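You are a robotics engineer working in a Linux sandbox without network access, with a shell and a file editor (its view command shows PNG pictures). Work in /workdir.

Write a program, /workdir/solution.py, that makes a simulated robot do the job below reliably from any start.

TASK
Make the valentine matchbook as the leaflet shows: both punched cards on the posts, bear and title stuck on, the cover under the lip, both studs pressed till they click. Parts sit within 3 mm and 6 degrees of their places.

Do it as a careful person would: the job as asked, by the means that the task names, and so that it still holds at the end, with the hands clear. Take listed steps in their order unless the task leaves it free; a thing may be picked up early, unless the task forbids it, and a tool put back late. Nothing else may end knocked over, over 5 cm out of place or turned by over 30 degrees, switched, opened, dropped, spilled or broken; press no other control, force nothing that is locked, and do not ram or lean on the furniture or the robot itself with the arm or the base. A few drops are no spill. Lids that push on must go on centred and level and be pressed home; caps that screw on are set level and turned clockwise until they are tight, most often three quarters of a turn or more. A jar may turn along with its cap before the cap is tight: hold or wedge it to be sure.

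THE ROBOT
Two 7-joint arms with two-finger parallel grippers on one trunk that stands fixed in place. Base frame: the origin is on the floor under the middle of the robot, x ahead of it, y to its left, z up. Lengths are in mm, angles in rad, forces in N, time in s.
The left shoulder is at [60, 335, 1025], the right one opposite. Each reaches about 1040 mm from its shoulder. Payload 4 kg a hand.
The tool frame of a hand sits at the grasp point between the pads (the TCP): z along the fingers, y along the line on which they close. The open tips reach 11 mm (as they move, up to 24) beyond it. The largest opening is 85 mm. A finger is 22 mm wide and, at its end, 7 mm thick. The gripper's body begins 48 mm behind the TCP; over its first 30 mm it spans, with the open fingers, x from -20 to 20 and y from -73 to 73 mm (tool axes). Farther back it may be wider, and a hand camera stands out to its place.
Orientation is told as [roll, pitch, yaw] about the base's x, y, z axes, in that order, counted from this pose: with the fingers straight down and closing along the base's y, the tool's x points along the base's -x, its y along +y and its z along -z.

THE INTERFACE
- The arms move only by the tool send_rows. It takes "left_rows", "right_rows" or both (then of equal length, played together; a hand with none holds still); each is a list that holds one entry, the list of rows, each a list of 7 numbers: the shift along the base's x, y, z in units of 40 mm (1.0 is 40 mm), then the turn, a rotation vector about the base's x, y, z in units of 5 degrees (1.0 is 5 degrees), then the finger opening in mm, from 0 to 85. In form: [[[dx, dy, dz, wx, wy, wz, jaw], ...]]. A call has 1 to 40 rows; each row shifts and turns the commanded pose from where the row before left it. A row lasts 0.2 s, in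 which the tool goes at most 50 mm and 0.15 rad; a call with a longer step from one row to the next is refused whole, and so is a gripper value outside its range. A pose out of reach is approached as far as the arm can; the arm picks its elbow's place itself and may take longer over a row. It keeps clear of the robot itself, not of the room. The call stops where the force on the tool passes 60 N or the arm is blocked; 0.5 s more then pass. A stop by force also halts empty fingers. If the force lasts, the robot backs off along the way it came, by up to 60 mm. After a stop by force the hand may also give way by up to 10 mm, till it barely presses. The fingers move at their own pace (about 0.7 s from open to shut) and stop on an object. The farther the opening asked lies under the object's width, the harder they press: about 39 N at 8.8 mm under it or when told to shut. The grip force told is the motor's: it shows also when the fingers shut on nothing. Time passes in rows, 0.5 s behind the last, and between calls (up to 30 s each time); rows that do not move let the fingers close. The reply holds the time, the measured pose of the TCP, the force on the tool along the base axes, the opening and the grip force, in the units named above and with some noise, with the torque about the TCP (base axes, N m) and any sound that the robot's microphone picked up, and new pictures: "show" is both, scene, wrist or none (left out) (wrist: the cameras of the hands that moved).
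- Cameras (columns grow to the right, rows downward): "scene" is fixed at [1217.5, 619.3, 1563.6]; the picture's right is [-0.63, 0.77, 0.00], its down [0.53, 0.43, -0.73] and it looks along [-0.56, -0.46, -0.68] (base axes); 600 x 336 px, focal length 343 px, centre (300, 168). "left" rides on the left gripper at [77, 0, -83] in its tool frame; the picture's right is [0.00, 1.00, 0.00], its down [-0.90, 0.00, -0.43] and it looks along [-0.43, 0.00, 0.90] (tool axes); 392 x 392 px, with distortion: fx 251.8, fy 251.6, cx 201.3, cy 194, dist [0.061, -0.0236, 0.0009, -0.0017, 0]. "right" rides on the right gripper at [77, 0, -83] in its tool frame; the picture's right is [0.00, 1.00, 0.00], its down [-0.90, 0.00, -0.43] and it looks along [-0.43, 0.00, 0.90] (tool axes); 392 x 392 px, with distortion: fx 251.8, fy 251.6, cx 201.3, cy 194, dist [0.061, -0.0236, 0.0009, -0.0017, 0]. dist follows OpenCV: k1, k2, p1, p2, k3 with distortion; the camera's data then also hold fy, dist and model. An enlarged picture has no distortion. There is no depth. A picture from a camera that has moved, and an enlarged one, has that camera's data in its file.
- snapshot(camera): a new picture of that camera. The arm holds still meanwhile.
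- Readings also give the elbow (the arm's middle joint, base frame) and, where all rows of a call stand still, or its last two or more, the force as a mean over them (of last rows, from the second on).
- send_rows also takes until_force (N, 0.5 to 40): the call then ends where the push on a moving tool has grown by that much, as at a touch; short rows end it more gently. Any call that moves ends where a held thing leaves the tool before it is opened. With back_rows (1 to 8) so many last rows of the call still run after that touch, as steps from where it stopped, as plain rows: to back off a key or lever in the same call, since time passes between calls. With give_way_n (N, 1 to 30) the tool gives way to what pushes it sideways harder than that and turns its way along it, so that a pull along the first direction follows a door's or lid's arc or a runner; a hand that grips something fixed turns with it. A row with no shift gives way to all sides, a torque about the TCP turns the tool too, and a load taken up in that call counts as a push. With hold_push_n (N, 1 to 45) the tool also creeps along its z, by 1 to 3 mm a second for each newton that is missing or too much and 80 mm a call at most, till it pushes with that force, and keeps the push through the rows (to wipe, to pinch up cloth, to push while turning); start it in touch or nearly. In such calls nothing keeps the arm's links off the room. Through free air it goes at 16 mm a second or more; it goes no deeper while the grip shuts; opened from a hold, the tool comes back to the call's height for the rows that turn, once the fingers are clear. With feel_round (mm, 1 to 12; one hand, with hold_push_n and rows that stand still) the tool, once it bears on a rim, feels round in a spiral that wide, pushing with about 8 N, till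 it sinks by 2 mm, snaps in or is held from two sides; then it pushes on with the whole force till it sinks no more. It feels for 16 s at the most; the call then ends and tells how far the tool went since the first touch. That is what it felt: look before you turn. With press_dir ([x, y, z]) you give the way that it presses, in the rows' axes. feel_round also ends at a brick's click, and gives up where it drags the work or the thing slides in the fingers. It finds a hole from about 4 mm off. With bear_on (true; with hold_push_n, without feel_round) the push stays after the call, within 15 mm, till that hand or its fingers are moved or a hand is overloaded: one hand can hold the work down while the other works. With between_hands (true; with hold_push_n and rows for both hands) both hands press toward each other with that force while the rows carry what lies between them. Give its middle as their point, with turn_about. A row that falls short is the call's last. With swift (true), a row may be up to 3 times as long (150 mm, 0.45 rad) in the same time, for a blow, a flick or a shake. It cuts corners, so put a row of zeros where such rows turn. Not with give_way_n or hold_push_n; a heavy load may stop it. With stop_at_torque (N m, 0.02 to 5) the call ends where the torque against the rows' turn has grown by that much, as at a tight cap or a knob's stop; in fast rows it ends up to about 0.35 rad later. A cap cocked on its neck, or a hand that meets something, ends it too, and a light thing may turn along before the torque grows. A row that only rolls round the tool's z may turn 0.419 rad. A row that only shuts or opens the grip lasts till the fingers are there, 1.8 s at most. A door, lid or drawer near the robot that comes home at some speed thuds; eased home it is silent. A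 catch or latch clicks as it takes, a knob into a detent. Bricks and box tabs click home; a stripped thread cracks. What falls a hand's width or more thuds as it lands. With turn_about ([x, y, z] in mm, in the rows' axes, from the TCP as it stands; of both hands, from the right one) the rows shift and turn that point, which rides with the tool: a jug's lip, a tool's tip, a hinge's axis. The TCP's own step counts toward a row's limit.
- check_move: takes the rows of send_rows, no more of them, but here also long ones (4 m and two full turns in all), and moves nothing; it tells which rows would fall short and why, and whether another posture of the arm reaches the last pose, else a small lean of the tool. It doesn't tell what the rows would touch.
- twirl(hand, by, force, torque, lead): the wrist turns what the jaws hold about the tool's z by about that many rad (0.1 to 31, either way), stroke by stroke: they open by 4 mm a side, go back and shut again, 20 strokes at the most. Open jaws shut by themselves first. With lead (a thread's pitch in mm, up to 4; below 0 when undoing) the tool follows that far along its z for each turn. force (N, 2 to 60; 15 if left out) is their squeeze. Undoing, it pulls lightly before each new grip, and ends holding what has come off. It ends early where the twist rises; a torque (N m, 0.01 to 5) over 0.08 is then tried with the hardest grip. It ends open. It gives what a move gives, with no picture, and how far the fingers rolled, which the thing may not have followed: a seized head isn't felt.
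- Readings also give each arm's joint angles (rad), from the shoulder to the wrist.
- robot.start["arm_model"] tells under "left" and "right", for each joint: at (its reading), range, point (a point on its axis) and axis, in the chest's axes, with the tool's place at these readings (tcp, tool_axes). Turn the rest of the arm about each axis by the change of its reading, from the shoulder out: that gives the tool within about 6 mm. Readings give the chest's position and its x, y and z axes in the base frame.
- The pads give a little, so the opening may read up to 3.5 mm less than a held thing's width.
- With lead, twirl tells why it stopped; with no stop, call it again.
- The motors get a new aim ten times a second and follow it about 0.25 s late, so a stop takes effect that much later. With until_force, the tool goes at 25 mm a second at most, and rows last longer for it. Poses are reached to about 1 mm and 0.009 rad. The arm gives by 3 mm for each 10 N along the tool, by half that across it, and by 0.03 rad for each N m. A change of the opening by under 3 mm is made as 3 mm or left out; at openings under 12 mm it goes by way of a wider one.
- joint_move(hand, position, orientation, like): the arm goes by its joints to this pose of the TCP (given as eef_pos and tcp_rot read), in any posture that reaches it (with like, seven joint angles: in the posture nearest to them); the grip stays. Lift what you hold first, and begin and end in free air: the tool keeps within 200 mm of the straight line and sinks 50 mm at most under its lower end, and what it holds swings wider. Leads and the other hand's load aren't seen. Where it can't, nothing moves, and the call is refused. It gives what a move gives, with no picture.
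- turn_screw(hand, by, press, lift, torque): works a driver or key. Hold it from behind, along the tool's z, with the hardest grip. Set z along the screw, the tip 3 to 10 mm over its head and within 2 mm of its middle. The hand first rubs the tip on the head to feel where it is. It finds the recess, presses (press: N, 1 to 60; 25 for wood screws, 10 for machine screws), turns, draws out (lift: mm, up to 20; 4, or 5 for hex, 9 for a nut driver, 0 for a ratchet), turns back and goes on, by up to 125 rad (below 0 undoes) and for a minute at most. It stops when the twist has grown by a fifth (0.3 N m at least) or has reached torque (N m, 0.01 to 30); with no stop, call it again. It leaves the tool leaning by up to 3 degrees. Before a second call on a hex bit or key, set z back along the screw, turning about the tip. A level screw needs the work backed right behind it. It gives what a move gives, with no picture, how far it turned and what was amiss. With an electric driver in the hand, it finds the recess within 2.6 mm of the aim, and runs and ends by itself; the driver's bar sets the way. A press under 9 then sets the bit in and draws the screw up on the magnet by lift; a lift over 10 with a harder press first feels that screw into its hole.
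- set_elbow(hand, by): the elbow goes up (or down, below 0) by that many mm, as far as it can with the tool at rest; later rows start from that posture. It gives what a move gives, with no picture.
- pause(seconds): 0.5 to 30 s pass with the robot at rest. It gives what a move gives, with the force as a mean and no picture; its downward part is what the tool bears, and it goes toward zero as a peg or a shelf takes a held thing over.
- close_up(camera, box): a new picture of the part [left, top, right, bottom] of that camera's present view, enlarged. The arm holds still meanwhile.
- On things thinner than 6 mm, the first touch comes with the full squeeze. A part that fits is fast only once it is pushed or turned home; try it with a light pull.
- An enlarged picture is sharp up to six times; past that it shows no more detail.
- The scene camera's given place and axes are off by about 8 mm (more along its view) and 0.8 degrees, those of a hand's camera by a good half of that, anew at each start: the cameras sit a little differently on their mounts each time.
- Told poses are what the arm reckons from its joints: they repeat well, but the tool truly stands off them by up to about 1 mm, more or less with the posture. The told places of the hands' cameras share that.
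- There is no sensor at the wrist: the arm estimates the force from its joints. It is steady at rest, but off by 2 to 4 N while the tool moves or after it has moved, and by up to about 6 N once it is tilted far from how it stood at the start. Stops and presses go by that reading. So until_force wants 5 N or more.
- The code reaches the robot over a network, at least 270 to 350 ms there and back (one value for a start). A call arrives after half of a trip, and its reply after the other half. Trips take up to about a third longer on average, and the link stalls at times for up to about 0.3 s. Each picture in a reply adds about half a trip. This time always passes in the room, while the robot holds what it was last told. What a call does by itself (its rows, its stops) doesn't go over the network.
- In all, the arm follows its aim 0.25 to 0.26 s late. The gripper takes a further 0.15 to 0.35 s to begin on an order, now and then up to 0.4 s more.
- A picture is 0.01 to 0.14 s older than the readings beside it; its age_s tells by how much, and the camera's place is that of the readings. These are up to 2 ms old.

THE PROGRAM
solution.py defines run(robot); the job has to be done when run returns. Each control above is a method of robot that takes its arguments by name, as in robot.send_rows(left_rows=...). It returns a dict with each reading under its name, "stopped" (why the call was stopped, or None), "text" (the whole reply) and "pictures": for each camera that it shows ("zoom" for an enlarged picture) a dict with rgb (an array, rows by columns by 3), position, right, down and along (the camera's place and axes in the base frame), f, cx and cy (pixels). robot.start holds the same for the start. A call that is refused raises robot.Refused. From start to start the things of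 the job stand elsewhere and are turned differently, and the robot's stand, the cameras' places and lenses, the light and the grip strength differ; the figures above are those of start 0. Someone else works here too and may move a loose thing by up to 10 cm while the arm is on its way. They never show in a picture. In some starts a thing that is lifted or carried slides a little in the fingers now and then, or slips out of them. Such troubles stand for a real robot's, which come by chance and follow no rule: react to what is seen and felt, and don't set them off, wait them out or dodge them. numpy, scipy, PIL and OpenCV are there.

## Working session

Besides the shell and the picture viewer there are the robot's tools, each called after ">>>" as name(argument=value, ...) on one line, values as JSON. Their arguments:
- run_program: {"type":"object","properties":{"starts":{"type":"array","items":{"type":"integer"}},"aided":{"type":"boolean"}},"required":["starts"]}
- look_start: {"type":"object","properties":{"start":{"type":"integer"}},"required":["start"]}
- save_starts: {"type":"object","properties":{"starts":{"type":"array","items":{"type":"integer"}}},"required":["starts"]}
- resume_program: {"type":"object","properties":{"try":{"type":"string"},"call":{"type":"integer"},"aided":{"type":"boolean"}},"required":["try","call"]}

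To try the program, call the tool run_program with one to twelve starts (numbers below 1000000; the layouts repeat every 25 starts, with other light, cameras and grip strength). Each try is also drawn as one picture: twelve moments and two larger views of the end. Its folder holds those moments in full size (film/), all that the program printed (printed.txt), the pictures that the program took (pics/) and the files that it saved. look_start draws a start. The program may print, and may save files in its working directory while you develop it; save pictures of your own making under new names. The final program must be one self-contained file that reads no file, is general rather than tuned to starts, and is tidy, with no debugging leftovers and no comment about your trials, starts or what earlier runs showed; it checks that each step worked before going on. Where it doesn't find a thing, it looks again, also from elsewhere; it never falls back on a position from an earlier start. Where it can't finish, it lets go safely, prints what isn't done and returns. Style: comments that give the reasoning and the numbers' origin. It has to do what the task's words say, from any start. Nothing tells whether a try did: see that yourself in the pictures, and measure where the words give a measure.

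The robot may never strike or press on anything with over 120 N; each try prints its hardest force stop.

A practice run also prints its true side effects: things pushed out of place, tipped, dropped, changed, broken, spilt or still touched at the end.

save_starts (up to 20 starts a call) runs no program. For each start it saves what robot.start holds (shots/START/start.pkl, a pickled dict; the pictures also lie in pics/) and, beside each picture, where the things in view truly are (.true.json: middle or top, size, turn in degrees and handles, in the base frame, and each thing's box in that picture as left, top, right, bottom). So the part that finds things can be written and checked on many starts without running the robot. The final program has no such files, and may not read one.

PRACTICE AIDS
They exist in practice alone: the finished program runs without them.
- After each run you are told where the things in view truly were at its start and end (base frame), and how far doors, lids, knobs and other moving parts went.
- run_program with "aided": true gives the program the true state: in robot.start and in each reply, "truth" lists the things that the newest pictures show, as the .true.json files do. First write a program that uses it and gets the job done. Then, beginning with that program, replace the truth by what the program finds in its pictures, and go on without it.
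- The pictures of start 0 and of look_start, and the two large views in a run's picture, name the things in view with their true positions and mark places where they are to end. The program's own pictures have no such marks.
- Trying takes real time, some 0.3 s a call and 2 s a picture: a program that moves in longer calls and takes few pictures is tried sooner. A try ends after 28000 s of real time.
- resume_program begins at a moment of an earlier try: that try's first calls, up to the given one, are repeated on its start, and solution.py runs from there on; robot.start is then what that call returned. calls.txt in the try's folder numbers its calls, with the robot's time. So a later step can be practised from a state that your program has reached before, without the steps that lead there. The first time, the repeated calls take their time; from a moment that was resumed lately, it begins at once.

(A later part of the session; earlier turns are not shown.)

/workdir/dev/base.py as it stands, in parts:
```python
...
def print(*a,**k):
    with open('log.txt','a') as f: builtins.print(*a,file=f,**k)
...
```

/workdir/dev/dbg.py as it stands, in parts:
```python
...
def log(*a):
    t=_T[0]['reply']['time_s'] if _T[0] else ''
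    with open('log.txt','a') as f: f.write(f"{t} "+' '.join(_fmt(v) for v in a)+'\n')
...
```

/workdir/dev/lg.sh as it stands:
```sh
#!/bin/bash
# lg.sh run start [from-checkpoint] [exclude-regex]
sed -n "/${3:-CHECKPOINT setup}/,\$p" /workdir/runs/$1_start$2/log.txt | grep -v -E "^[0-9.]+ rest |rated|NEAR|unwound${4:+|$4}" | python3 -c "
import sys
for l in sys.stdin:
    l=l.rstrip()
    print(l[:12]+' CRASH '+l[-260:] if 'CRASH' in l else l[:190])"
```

```bash
cd /workdir; echo ==1; dev/lg.sh 043 1 'CHECKPOINT blue' | head -30; echo ==4; dev/lg.sh 043 4 'CHECKPOINT setup' | grep -v -E 'socket|book |card <|above|holes' | head -60
```

```text
==1
323.4 CHECKPOINT blue
336.4 locate pink card <[35.19, -244.7, 2.19] y2.00 t0.0> 0.83 1.00
344.1 gripped right [0.0, -10.0, 0.0] 58.00 18.50 [0.15, -0.49, 0.41]
347.9    REPLY right stopped in row 6 (right hand): the held thing left the tool; the commanded pose is now the measured one q [2.0, 56.0, -29.0, 60.0, 27.0, 71.0, 61.0] tool [660.1, -184.9,
347.9 TROUBLE something slipped out of the right hand
347.9    TRUE bear sticker:[580, 138, 771] y180.0 t0 | blue card:[640, -28, 770] y179.0 t0 | pink card:[670, -211, 770] y-174.0 t1 | red press stud:[566, -236, 770] y81.0 t0 | red press stud
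350.3 book coarse <[0.22, 0.66, 0.0] y-0.12 t0.0> 0.84
350.3 book <[0.34, 0.59, 0.34] y0.19 t0.0> 180
350.3    TRUE wrap foot fold:0.1 | wrap front cover:-0.0 | wrap lip:-0.0 | wrap spine:0.0 | wrap:[641, -30, 768] y-180.0 t0
355.0 locate pink card <[35.36, -234.81, 2.13] y5.90 t0.0> 0.43 0.23
355.0 TROUBLE the pink card is not on its bed
355.0    TRUE bear sticker:[580, 138, 771] y180.0 t0 | blue card:[640, -28, 770] y179.0 t0 | pink card:[670, -211, 770] y-174.0 t1 | red press stud:[566, -236, 770] y81.0 t0 | red press stud
361.2 book coarse <[0.34, 0.59, 0.0] y0.19 t0.0> 0.84
361.2 book <[0.56, 0.7, 0.49] y0.17 t0.0> 180
361.2    TRUE wrap foot fold:0.1 | wrap front cover:-0.0 | wrap lip:-0.0 | wrap spine:0.0 | wrap:[641, -30, 768] y-180.0 t0
365.9 locate pink card <[35.63, -234.48, 2.28] y5.89 t0.0> 0.43 0.22
365.9 TROUBLE the pink card is not on its bed
365.9    TRUE bear sticker:[580, 138, 771] y180.0 t0 | blue card:[640, -28, 770] y179.0 t0 | pink card:[670, -211, 770] y-174.0 t1 | red press stud:[566, -236, 770] y81.0 t0 | red press stud
369.4 CRASH  CRASH y: job(robot) | File "solution.py", line 1383, in job | j.persist(*step,tries=1 if name=='stud1' else 3); checkpoint(j,name) | File "solution.py", line 1279, in persist | raise Failure(f"gave up after {tries} tries") | <run_path>.Failure: gave up after 3 tries
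==4
96.7 CHECKPOINT setup
103.1 strays [-101.99, -104.9, -2.0] [84.72, -63.62, -2.0]
114.0 stud [-102.89, -104.41, -0.0] [-0.0, 0.0, 1.0] error 0.21 ground -11.66
114.0 plan right [36.0, 0.06, -89.91] [36.0, 0.06, -89.91] [-75.0, -160.0, 5.5]
118.1 see stud [-0.22, 0.15, -0.0] [-0.0, -0.0, -0.0] 0.20
132.1 held stud [1.04, -0.34, -0.0] 0.64
132.1    TRUE red press stud:[616, -264, 781] y-155.0 t1 | red press stud:[773, -144, 766] y110.0 t0
132.1 holder <[-75.23, -159.14, -3.63] y-0.01 t0.0> 1.00
144.5 in holder 4.24 [-2.7, -2.7, 8.3]
150.2    TRUE red press stud:[614, -240, 770] y-155.0 t0 | red press stud:[773, -144, 766] y110.0 t0
150.2 see stud [-0.61, 0.2, -0.0] [-0.0, -0.0, -0.0] 0.16
159.5 stud [83.21, -63.88, -0.0] [-0.0, 0.0, 1.0] error 0.22 ground -11.43
159.5 plan right [36.0, 0.06, -89.91] [36.0, 0.06, -89.91] [-75.0, -205.0, 5.5]
163.3 see stud [0.16, 0.21, -0.0] [-0.0, -0.0, 0.0] 0.16
174.5    REPLY right stopped in row 6 (right hand): the held thing left the tool; the commanded pose is now the measured one q [3.0, 61.0, 27.0, 62.0, 120.0, -81.0, -55.0] tool [682.4, -244.
174.5 TROUBLE something slipped out of the right hand
174.5    TRUE bear sticker:[630, 88, 771] y180.0 t0 | blue card:[725, 105, 771] y178.0 t0 | pink card:[725, -325, 771] y-178.0 t0 | red press stud:[614, -240, 770] y-155.0 t0 | red press stu
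183.8 strays [55.25, -116.68, -2.0]
194.0 stud [55.2, -116.44, -6.0] [0.0, -0.0, -1.0] error 0.24 ground -10.67
194.0 plan right [15.62, -57.93, -164.91] [-30.0, -0.05, -89.91] [-72.0, -70.0, -4.0]
199.2 see stud [0.92, 0.08, -0.0] [-0.0, -0.0, 0.0] 0.36
230.5 stud [-71.83, -69.43, -4.0] [0.04, -1.0, 0.0] error 0.26 ground -11.08
230.5 plan right [59.95, 2.49, -87.62] [-30.0, -0.05, -89.91] [-75.0, -205.0, 5.5]
235.1 see stud [-0.04, 0.49, -0.0] [0.0, 0.0, -0.68] 0.26
251.1    TRUE red press stud:[614, -240, 770] y-155.0 t0 | red press stud:[616, -309, 780] y-136.0 t1
251.1 holder <[-75.65, -205.74, -2.86] y-0.16 t0.0> 0.99
259.9 in holder -0.37 [0.8, 0.2, 5.7]
267.4    REPLY right the right tool went since the first touch: [-1.4, 1.8, -4.2] / stopped in row 3 (right hand): it sank and bears again, or is held from two sides; the commanded pose is n
267.4 felt round 4.09 [0.4, -0.6, 2.0]
272.9    TRUE red press stud:[614, -240, 770] y-155.0 t0 | red press stud:[614, -284, 770] y-136.0 t0
272.9 see stud [-0.66, 1.93, -0.0] [0.0, 0.0, 0.0] 0.48
280.8 strays
280.8 CHECKPOINT parked
292.4 gripped right [0.0, -10.0, 0.0] 58.00 19.10 [0.28, 0.01, 0.52]
313.5 CHECKPOINT blue
324.7 gripped right [0.0, -10.0, 0.0] 58.00 19.10 [-0.29, -0.25, 0.56]
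346.4 CHECKPOINT pink
349.0    TRUE wrap foot fold:0.1 | wrap front cover:-0.1 | wrap lip:-0.0 | wrap spine:0.1 | wrap:[688, -80, 768] y-180.0 t0
353.3 locate bear <[-60.35, 169.28, 4.34] y0.43 t0.0> 0.84 0.90
360.8 gripped right [0.0, -8.0, 0.0] 24.90 18.10 [-0.1, 0.16, -0.26]
365.8    REPLY right stopped in row 10 (right hand): the held thing left the tool; the commanded pose is now the measured one q [-24.0, 83.0, -73.0, 62.0, 32.0, 57.0, 72.0] tool [688.7, -105
365.8 TROUBLE something slipped out of the right hand
365.8    TRUE bear sticker:[689, -85, 773] y-180.0 t0 | blue card:[688, -78, 770] y-180.0 t0 | pink card:[688, -78, 771] y-180.0 t0 | red press stud:[614, -240, 770] y-155.0 t0 | red press s
370.4    TRUE wrap foot fold:0.1 | wrap front cover:-0.1 | wrap lip:-0.0 | wrap spine:0.1 | wrap:[688, -80, 768] y-180.0 t0
373.2    TRUE wrap foot fold:0.1 | wrap front cover:-0.1 | wrap lip:-0.0 | wrap spine:0.1 | wrap:[688, -80, 768] y-180.0 t0
377.6 locate bear <[-64.04, 182.26, 3.48] y1.28 t0.0> 0.37 0.26
377.6 TROUBLE the bear is not on its bed
377.6    TRUE bear sticker:[689, -85, 773] y-180.0 t0 | blue card:[688, -78, 770] y-180.0 t0 | pink card:[688, -78, 771] y-180.0 t0 | red press stud:[614, -240, 770] y-155.0 t0 | red press s
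383.5    TRUE wrap foot fold:0.1 | wrap front cover:-0.1 | wrap lip:-0.0 | wrap spine:0.1 | wrap:[688, -80, 768] y-180.0 t0
386.4    TRUE wrap foot fold:0.1 | wrap front cover:-0.1 | wrap lip:-0.0 | wrap spine:0.1 | wrap:[688, -80, 768] y-180.0 t0
390.7 locate bear <[-64.05, 182.25, 3.46] y1.31 t0.0> 0.37 0.26
390.7 TROUBLE the bear is not on its bed
390.7    TRUE bear sticker:[689, -85, 773] y-180.0 t0 | blue card:[688, -78, 770] y-180.0 t0 | pink card:[688, -78, 771] y-180.0 t0 | red press stud:[614, -240, 770] y-155.0 t0 | red press s
394.0 CRASH  CRASH y: job(robot) | File "solution.py", line 1383, in job | j.persist(*step,tries=1 if name=='stud1' else 3); checkpoint(j,name) | File "solution.py", line 1279, in persist | raise Failure(f"gave up after {tries} tries") | <run_path>.Failure: gave up after 3 tries
```

```bash
cd /workdir; for s in 5 12 7; do echo ==$s; dev/lg.sh 043 $s 'CHECKPOINT bear' | head -48; done
```

```text
==5
394.2 CHECKPOINT bear
394.2    TRUE bear sticker:[640, -88, 773] y179.0 t0 | blue card:[640, -79, 770] y180.0 t0 | pink card:[639, -79, 771] y-180.0 t0
404.7 strays
428.2 book <[-1.07, -0.31, -0.22] y0.13 t0.1> 166
480.8 cover held [0.12, 5.12, 3.92] [-2.5, -0.3, 11.5]
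480.8    HINGE cover down spine 86.7 cover 94.5 foot 0.1 lip -0.0 | [639.0, -81.0, 768.0] y-180.0 t0
480.8 CHECKPOINT cover
485.6 book <[-0.26, -1.36, -0.32] y0.25 t0.0> 86
527.9 lip held [-21.87, 43.23, 5.14] [0.2, 2.8, 8.0]
527.9    HINGE lip down spine 87.9 cover 93.3 foot 68.0 lip 111.0 | [640.0, -80.0, 768.0] y-180.0 t0
532.3 CHECKPOINT lip
536.4 see stud [0.54, 0.15, -0.0] [-0.0, -0.0, -0.0] 0.20
551.3 held stud [0.11, -0.05, -0.0] 0.58
551.3    TRUE red press stud:[565, -240, 770] y47.0 t0 | red press stud:[658, -64, 790] y-27.0 t0
551.3 socket [17.7, 48.0, 6.6] 0.52
551.3 TROUBLE a post's mouth is not to be seen
551.3    TRUE bear sticker:[641, -88, 773] y179.0 t0 | blue card:[641, -79, 770] y180.0 t0 | pink card:[640, -79, 771] y180.0 t0 | red press stud:[565, -240, 770] y47.0 t0 | red press stud:[
565.1 see stud [0.44, 0.04, -0.0] [-0.0, -0.0, 0.0] 0.24
580.0 held stud [0.21, -0.02, -0.0] 0.58
580.0    TRUE red press stud:[566, -285, 770] y-25.0 t0 | red press stud:[658, -64, 789] y47.0 t2
580.0 socket [17.9, 48.0, 6.6] 0.52
580.0 TROUBLE a post's mouth is not to be seen
580.0    TRUE bear sticker:[641, -88, 773] y179.0 t0 | blue card:[641, -79, 770] y180.0 t0 | pink card:[640, -79, 771] y180.0 t0 | red press stud:[566, -285, 770] y-25.0 t0 | red press stud:
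592.2 TROUBLE no stud is left to fasten the lip with
592.2    TRUE bear sticker:[641, -88, 773] y179.0 t0 | blue card:[641, -79, 770] y180.0 t0 | pink card:[641, -79, 771] y180.0 t0 | red press stud:[565, -240, 770] y46.0 t0 | red press stud:[
597.3 CRASH  CRASH y: job(robot) | File "solution.py", line 1383, in job | j.persist(*step,tries=1 if name=='stud1' else 3); checkpoint(j,name) | File "solution.py", line 1279, in persist | raise Failure(f"gave up after {tries} tries") | <run_path>.Failure: gave up after 1 tries
==12
365.4 CHECKPOINT bear
365.4    TRUE bear sticker:[690, -38, 773] y179.0 t0 | blue card:[689, -28, 770] y-180.0 t0 | pink card:[690, -28, 771] y180.0 t0
375.1 strays
398.0 book <[-0.29, 0.2, 0.09] y0.17 t0.1> 168
452.7 cover held [0.01, 5.04, 3.79] [-2.5, -0.5, 13.1]
452.7    HINGE cover down spine 87.3 cover 93.9 foot 0.3 lip -0.0 | [690.0, -30.0, 768.0] y180.0 t0
452.7 CHECKPOINT cover
457.6 book <[1.39, 0.13, 0.06] y0.14 t0.0> 76
500.9 lip held [-21.85, 43.03, 5.93] [-2.9, 3.3, 5.2]
500.9    HINGE lip down spine 87.6 cover 93.6 foot 73.0 lip 107.3 | [691.0, -30.0, 768.0] y180.0 t0
505.4 CHECKPOINT lip
509.4 see stud [0.64, 0.07, -0.0] [-0.0, -0.0, 0.0] 0.19
524.6 held stud [-0.21, 0.18, -0.0] 0.39
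524.6    TRUE red press stud:[616, -190, 770] y133.0 t0 | red press stud:[709, -12, 789] y6.0 t0
524.6 socket [17.6, 47.2, 6.6] 0.65
530.4 over socket [-0.48, 0.19, 2.22]
539.9 entered [-0.05, 0.86, -3.57] [-0.8, 1.4, 6.5]
560.8 pressed [0.45, 1.28, -5.88] [-2.0, 0.8, 29.2]
570.5 held stud [0.24, -0.19, -0.0] 0.61
570.5    TRUE red press stud:[616, -190, 770] y133.0 t0 | red press stud:[710, -12, 792] y7.0 t2
570.5 socket [17.8, 48.0, 6.6] 0.64
576.0 over socket [0.06, -0.33, 2.39]
585.4 entered [0.68, -0.33, -5.69] [0.3, 2.3, 4.1]
604.4 pressed [1.66, 0.39, -6.1] [-2.1, 1.3, 27.1]
613.9 held stud [0.02, 0.22, -0.0] 0.67
613.9    TRUE red press stud:[616, -190, 770] y133.0 t0 | red press stud:[709, -12, 791] y7.0 t2
613.9 socket [17.8, 47.9, 6.6] 0.64
619.3 over socket [0.09, 0.35, 2.52]
630.7 entered [0.49, 0.49, -5.69] [-2.2, 0.9, 5.6]
649.7 pressed [1.62, 1.28, -5.99] [-3.2, 0.6, 29.2]
659.2 held stud [-0.12, 0.02, -0.0] 0.67
659.2    TRUE red press stud:[616, -190, 770] y133.0 t0 | red press stud:[709, -13, 792] y7.0 t2
659.2 socket [17.8, 48.0, 6.6] 0.62
664.6 over socket [-0.24, -0.0, 2.68]
678.0 entered [0.31, 0.43, -5.79] [-0.2, -0.9, 6.7]
697.2 pressed [1.04, 1.02, -6.28] [-0.6, 0.0, 30.4]
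702.2 TROUBLE the stud does not click into its post
702.2    TRUE bear sticker:[692, -38, 773] y178.0 t0 | blue card:[692, -28, 770] y180.0 t0 | pink card:[692, -28, 771] y180.0 t0 | red press stud:[616, -190, 770] y133.0 t0 | red press stud:
715.7 see stud [0.48, -0.04, -0.0] [0.0, -0.0, 0.0] 0.15
730.8 held stud [-0.03, -0.06, -0.0] 0.67
730.8    TRUE red press stud:[710, -12, 791] y133.0 t1
730.8 socket [18.1, 48.0, 6.6] 0.61
736.2 over socket [-0.47, 0.04, 2.47]
747.6 entered [-0.17, 0.37, -5.21] [-0.9, -0.5, 6.6]
768.5 pressed [0.8, 1.16, -6.38] [-1.1, -0.5, 30.6]
778.0 held stud [-0.43, -0.04, -0.0] 0.67
778.0    TRUE red press stud:[709, -12, 792] y134.0 t2
778.0 socket [18.4, 48.0, 6.6] 0.62
==7
350.8 CHECKPOINT bear
350.8    TRUE bear sticker:[690, -89, 773] y179.0 t0 | blue card:[689, -79, 770] y180.0 t0 | pink card:[690, -79, 771] y180.0 t0
360.9 strays
384.2 book <[-0.07, -0.65, -0.33] y-0.02 t0.0> 166
436.8 cover held [-0.97, 5.08, 4.25] [-2.7, -3.2, 13.8]
436.8    HINGE cover down spine 88.3 cover 92.9 foot 0.7 lip 0.0 | [690.0, -80.0, 768.0] y180.0 t0
436.8 CHECKPOINT cover
441.6 book <[0.38, -1.24, 0.03] y0.39 t0.0> 71
483.9 lip held [-21.34, 43.99, 5.71] [-0.8, 2.1, 4.7]
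483.9    HINGE lip down spine 88.1 cover 93.1 foot 75.5 lip 105.2 | [691.0, -80.0, 768.0] y180.0 t0
488.1 CHECKPOINT lip
492.2 see stud [0.55, -0.42, -0.0] [-0.0, -0.0, 0.0] 0.20
507.8 held stud [0.04, -0.07, -0.0] 0.39
507.8    TRUE red press stud:[708, -62, 790] y-33.0 t1
507.8 socket [20.0, 44.2, 6.6] 0.63
513.3 over socket [-0.06, -0.18, 2.25]
520.9 entered [0.09, -0.12, -2.34] [0.1, -4.3, 7.7]
530.4    REPLY right heard: snap q [-12.0, 82.0, -74.0, 52.0, 42.0, 61.0, 62.0] tool [710.9, -43.4, 803.8]
530.4 pressed [0.74, 0.21, -3.69] [-0.4, -6.3, 19.5]
536.7    HINGE stud 1 spine None cover 92.8 foot 79.4 lip 101.8 | [691.0, -81.0, 768.0] y180.0 t0
544.3 CHECKPOINT stud1
547.0 see stud [0.65, -0.15, -0.0] [0.0, 0.0, 0.0] 0.18
561.9 held stud [-0.18, -0.22, -0.0] 0.50
561.9    TRUE red press stud:[672, -63, 790] y-146.0 t0 | red press stud:[710, -38, 780] y-33.0 t0
561.9 socket [-16.5, 44.2, 6.6] 0.70
567.4 over socket [0.13, -0.12, 2.52]
574.9 entered [0.57, 0.41, -2.46] [0.7, -3.3, 7.5]
582.5    REPLY right heard: snap q [-15.0, 79.0, -72.0, 64.0, 43.0, 55.0, 57.0] tool [674.4, -42.8, 804.0]
582.5 pressed [1.06, 0.71, -3.54] [0.8, -4.1, 16.4]
588.8    HINGE stud 2 spine None cover 91.8 foot 89.8 lip 88.9 | [689.0, -80.0, 768.0] y180.0 t0
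588.8 CHECKPOINT stud2
600.3 book coarse <[-1.63, 0.74, 7.3] y0.39 t0.0> 0.88
600.3 lip <[-1.69, 1.47, 0.0] y-0.44 t0.0>
600.3 book <[-1.24, 1.56, -0.06] y-0.45 t0.0> 83
600.3    TRUE wrap foot fold:89.8 | wrap front cover:91.8 | wrap lip:88.9 | wrap spine:87.7 | wrap:[689, -80, 768] y180.0 t0
605.0 locate title <[-58.58, -264.73, 3.11] y-0.01 t0.0> 0.94 1.00
612.6 gripped right [0.0, 0.0, 0.0] 56.00 17.50 [-0.13, -0.61, -0.07]
624.4 print <[0.0, 0.0, 0.0] y-0.00 t0.0> 0.92
629.4 lowered [0.39, -0.09, 1.23] [-0.9, -4.0, 1.3]
642.1 pinned [0.13, 3.3, 1.52] [1.7, 0.2, 2.8] [-1.3, -3.3, -0.5]
647.1    HINGE pinned spine 89.9 cover 90.9 foot 90.8 lip 87.9 | [688.0, -80.0, 768.0] y179.0 t0
652.9 pressed [-0.11, 3.36, -0.46] [0.3, 1.7, 5.9]
652.9    HINGE pressed spine 86.3 cover 94.6 foot 90.9 lip 87.9 | [689.0, -80.0, 768.0] y180.0 t0
667.4 book coarse <[-1.26, -0.44, 7.3] y-0.45 t0.0> 0.88
667.4 lip <[-1.81, 0.84, 0.0] y-0.50 t0.0>
667.4 book <[-1.36, 0.96, -0.06] y-0.48 t0.0> 81
667.4    TRUE wrap foot fold:90.9 | wrap front cover:90.9 | wrap lip:87.9 | wrap spine:88.6 | wrap:[689, -80, 768] y180.0 t0
667.4 print <[0.5, 0.01, 0.0] y0.75 t0.0> 0.92
```

```bash
cd /workdir; python3 - <<'E'
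import glob,re
import numpy as np
for d in sorted(glob.glob('runs/03[2-9]_*')+glob.glob('runs/04*')):
    try: L=open(d+'/log.txt').read().split('\n')
    except: continue
    out=[]
    for l in L:
        m=re.match(r'([\d.]+) card <(\[.*?\]) .*?> (\[.*?\]) ([\d.]+)',l)
        if m:
            p=np.array(eval(m.group(2))); r=np.array(eval(m.group(3)))
            if abs(p).max()>1.5 or abs(r).max()>2.5: out.append(l[:110])
        m=re.match(r'([\d.]+) (print|held stud) <?(\[.*?\])',l)
        if m and abs(np.array(eval(m.group(3)))).max()>1.4: out.append(l[:110])
        if 'left the tool' in l: out.append(l[:60]+l[-32:])
    if out: print(d); print('\n'.join('   '+o for o in out[:8]))
E
dev/lg.sh 043 0 'CHECKPOINT bear' | grep -E 'HINGE|socket|entered|pressed'
```

```text
runs/032_start0
   198.9 card <[0.19, -0.01, 0.06] y0.19 t3.1> [3.07, 0.43, 0.17] 0.68
runs/032_start17
   148.1 card <[-0.41, 0.08, 0.04] y0.03 t3.4> [3.35, -0.11, 0.03] 0.74
runs/032_start8
   178.5    REPLY right stopped in row 8 (right hand): the held46.0] tool [654.3, -80.5, 847.7]
runs/033_start1
   190.8    REPLY right stopped in row 4 (right hand): the held1.0] tool [564.8, -240.3, 810.5]
runs/034_start1
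   640.4 print <[1.0, 1.5, 0.0] y0.00 t0.0> 0.87
runs/038_start2
   239.6    REPLY left stopped in row 5 (left hand): the held t.0] tool [724.95, 132.88, 812.9]
   239.6 CRASH s(), 3.8, place(POST_TOP)) | File "solution.py",ded pose is now the measured one
runs/038_start3
   229.0 card <[0.01, 0.03, 0.09] y0.08 t3.0> [3.03, -0.21, 0.09] 0.67
runs/038_start5
   258.9 card <[0.09, -0.04, 0.05] y-0.35 t5.5> [5.52, 0.11, -0.35] 0.62
   263.3 card <[0.05, -0.29, 1.4] y-0.44 t3.4> [3.43, 0.04, -0.44] 0.77
   276.1 card <[0.15, 0.16, 0.02] y-0.12 t3.5> [3.5, 0.16, -0.12] 0.70
   293.6 card <[-0.19, 0.17, 0.11] y-0.16 t3.4> [3.41, 0.14, -0.16] 0.69
   310.2 card <[0.07, -0.06, 0.07] y-0.02 t3.8> [3.8, 0.05, -0.02] 0.71
   327.0 card <[-0.23, -0.04, 0.1] y-0.13 t3.9> [3.86, 0.23, -0.14] 0.66
   343.5 card <[0.09, -0.11, 0.14] y0.12 t3.3> [3.31, 0.1, 0.11] 0.70
runs/038_start6
   243.4 card <[-0.24, 0.02, 0.05] y0.02 t3.9> [3.93, -0.3, 0.03] 0.62
   247.9 card <[-0.07, -0.11, 0.63] y-0.13 t2.9> [2.94, -0.18, -0.12] 0.79
runs/038_start8
   688.8 print <[-4.01, 0.45, 0.0] y0.75 t0.0> 0.93
runs/040_start8
   327.7    REPLY right stopped in row 3 (right hand): the held59.0] tool [640.7, -84.5, 792.7]
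   327.7 FAIL the right hand was stopped: stopped in row 3 (rigded pose is now the measured one
   400.3    REPLY right stopped in row 5 (right hand): the held100.0] tool [638.6, 10.5, 788.9]
   400.3 FAIL the right hand was stopped: stopped in row 5 (rigded pose is now the measured one
   460.7    REPLY right stopped in row 3 (right hand): the held101.0] tool [641.7, 11.2, 799.5]
   460.7 FAIL the right hand was stopped: stopped in row 3 (rigded pose is now the measured one
runs/042_start10
   370.3 print <[-0.5, -2.0, 0.0] y0.00 t0.0> 0.91
runs/042_start11
   261.0 card <[0.16, 0.26, -3.84] y-0.08 t4.8> [-4.83, -0.24, -0.09] 0.78
runs/042_start17
   277.6 card <[0.18, 1.91, 0.27] y0.29 t1.3> [0.18, -1.3, 0.29] 0.83
runs/042_start2
   325.6    REPLY right stopped in row 10 (right hand): the hel83.0] tool [690.3, -55.7, 806.5]
runs/043_start1
   347.9    REPLY right stopped in row 6 (right hand): the held1.0] tool [660.1, -184.9, 848.6]
runs/043_start4
   174.5    REPLY right stopped in row 6 (right hand): the held5.0] tool [682.4, -244.8, 822.8]
   365.8    REPLY right stopped in row 10 (right hand): the hel2.0] tool [688.7, -105.7, 806.8]
488.5    HINGE cover down spine 86.8 cover 94.4 foot 0.2 lip -0.0 | [640.0, -30.0, 768.0] y-180.0 t0
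533.6    HINGE lip down spine 87.6 cover 93.6 foot 89.1 lip 93.4 | [640.0, -29.0, 768.0] y-180.0 t0
556.0 socket [19.5, 44.9, 6.6] 0.87
561.2 over socket [-0.28, -0.49, 2.48]
568.4 entered [0.09, -0.06, -2.3] [0.2, -0.8, 8.1]
575.7 pressed [0.53, 0.44, -3.58] [-2.6, -1.5, 17.2]
581.8    HINGE stud 1 spine 86.5 cover 94.5 foot 91.2 lip 93.5 | [641.0, -29.0, 768.0] y180.0 t0
605.8 socket [-16.8, 44.3, 6.6] 0.85
610.9 over socket [-0.54, 0.07, 3.06]
620.0 entered [-0.18, 0.27, -2.44] [1.0, -0.6, 10.5]
625.5 pressed [0.34, 0.8, -3.62] [1.1, 0.4, 16.5]
631.5    HINGE stud 2 spine 86.5 cover 93.0 foot 101.0 lip 77.0 | [641.0, -28.0, 768.0] y-180.0 t0
684.6    HINGE pinned spine 83.9 cover 96.9 foot 101.1 lip 76.8 | [641.0, -29.0, 768.0] y180.0 t0
691.5 pressed [-0.67, 3.17, -0.72] [0.0, 0.1, 8.4]
691.5    HINGE pressed spine 81.6 cover 99.3 foot 101.1 lip 76.8 | [641.0, -28.0, 768.0] y-180.0 t0
```

```bash
cd /workdir; cat dev/e2.py; grep -n -B1 -A3 ' 365.8 ' runs/043_start4/calls.txt | head; grep -n ' 347.9 ' runs/043_start1/calls.txt
```

```text
def job(robot):
    j=restore(robot,Studs,STATE); arm=j.right
    j.book=Frame(j.book.origin,j.book.axes)
    for y in (-230,-60,180):
        j.travel(arm,j.viewpoint(arm,j.board(-10,y,0),-20,220,25,180,aside=25),jaw=85)
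        keep('bed',arm.snapshot(),board=j.board)
    j.travel(arm,j.viewpoint(arm,j.book.origin,-20,220,25,180,aside=25),jaw=85)
    keep('book',arm.zoom(j.book(CLOSED.corners),20),board=j.book); truth(robot,'wrap','title','stud',cam='right')
    j.travel(arm,j.viewpoint(arm,j.book.origin,-90,220,25,-90,aside=25),jaw=85)
    keep('book',arm.zoom(j.book(CLOSED.corners),20),board=j.book)
190-190 362.8 s send_rows
191:191 365.8 s send_rows
192-192 366.2 s snapshot
193-193 368.6 s send_rows
194-194 370.4 s send_rows
156:156 347.9 s send_rows
```

```bash
cd /workdir; grep -H -E 'HINGE (lip down|stud 1|stud 2|pressed)' runs/03[3-9]*/log.txt runs/04[01]*/log.txt | grep -v 'foot 0\.\|foot -0\.' | sed 's/runs.//; s/.log.txt:[0-9.]* *HINGE//; s/|.*//' | head -40; ls runs/043_start12/pics | sed -n '75,110p' | grep png | tr '\n' ' '
```

```text
034_start1 lip down spine 87.2 cover 94.1 foot 89.9 lip 96.1 
034_start1 stud 1 spine None cover 95.4 foot 91.2 lip 93.4 
034_start1 stud 2 spine None cover 93.8 foot 100.7 lip 77.2 
038_start3 lip down spine 91.4 cover 89.8 foot 93.0 lip 89.7 
038_start3 stud 1 spine 90.7 cover 89.8 foot 94.6 lip 87.9 
038_start3 stud 2 spine 90.1 cover 89.4 foot 101.1 lip 76.8 
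038_start3 pressed spine 90.1 cover 90.8 foot 101.4 lip 76.5 
038_start4 lip down spine 88.4 cover 92.8 foot 95.2 lip 87.4 
038_start4 stud 1 spine 87.7 cover 92.7 foot 97.1 lip 85.3 
038_start4 stud 2 spine 87.5 cover 92.0 foot 101.3 lip 76.6 
038_start6 lip down spine 86.9 cover 94.3 foot 90.1 lip 95.5 
038_start6 stud 1 spine 86.0 cover 94.9 foot 91.1 lip 93.5 
038_start6 stud 2 spine 86.1 cover 93.4 foot 100.7 lip 77.3 
038_start6 pressed spine 81.3 cover 99.5 foot 101.0 lip 77.0 
038_start8 lip down spine 88.7 cover 92.4 foot 94.9 lip 87.8 
038_start8 stud 1 spine 88.7 cover 91.7 foot 96.0 lip 86.5 
038_start8 stud 2 spine 88.2 cover 91.3 foot 100.8 lip 77.1 
038_start8 pressed spine 88.2 cover 92.6 foot 101.2 lip 76.7 
170_zoom.png 176_zoom.png 180_zoom.png 182_right.png 183_zoom.png 184_right.png 186_zoom.png 195_zoom.png 210_scene.png 214_scene.png 220_right.png 221_zoom.png 222_right.png 223_zoom.png 224_right.png 227_right.png 229_right.png 239_zoom.png 
```

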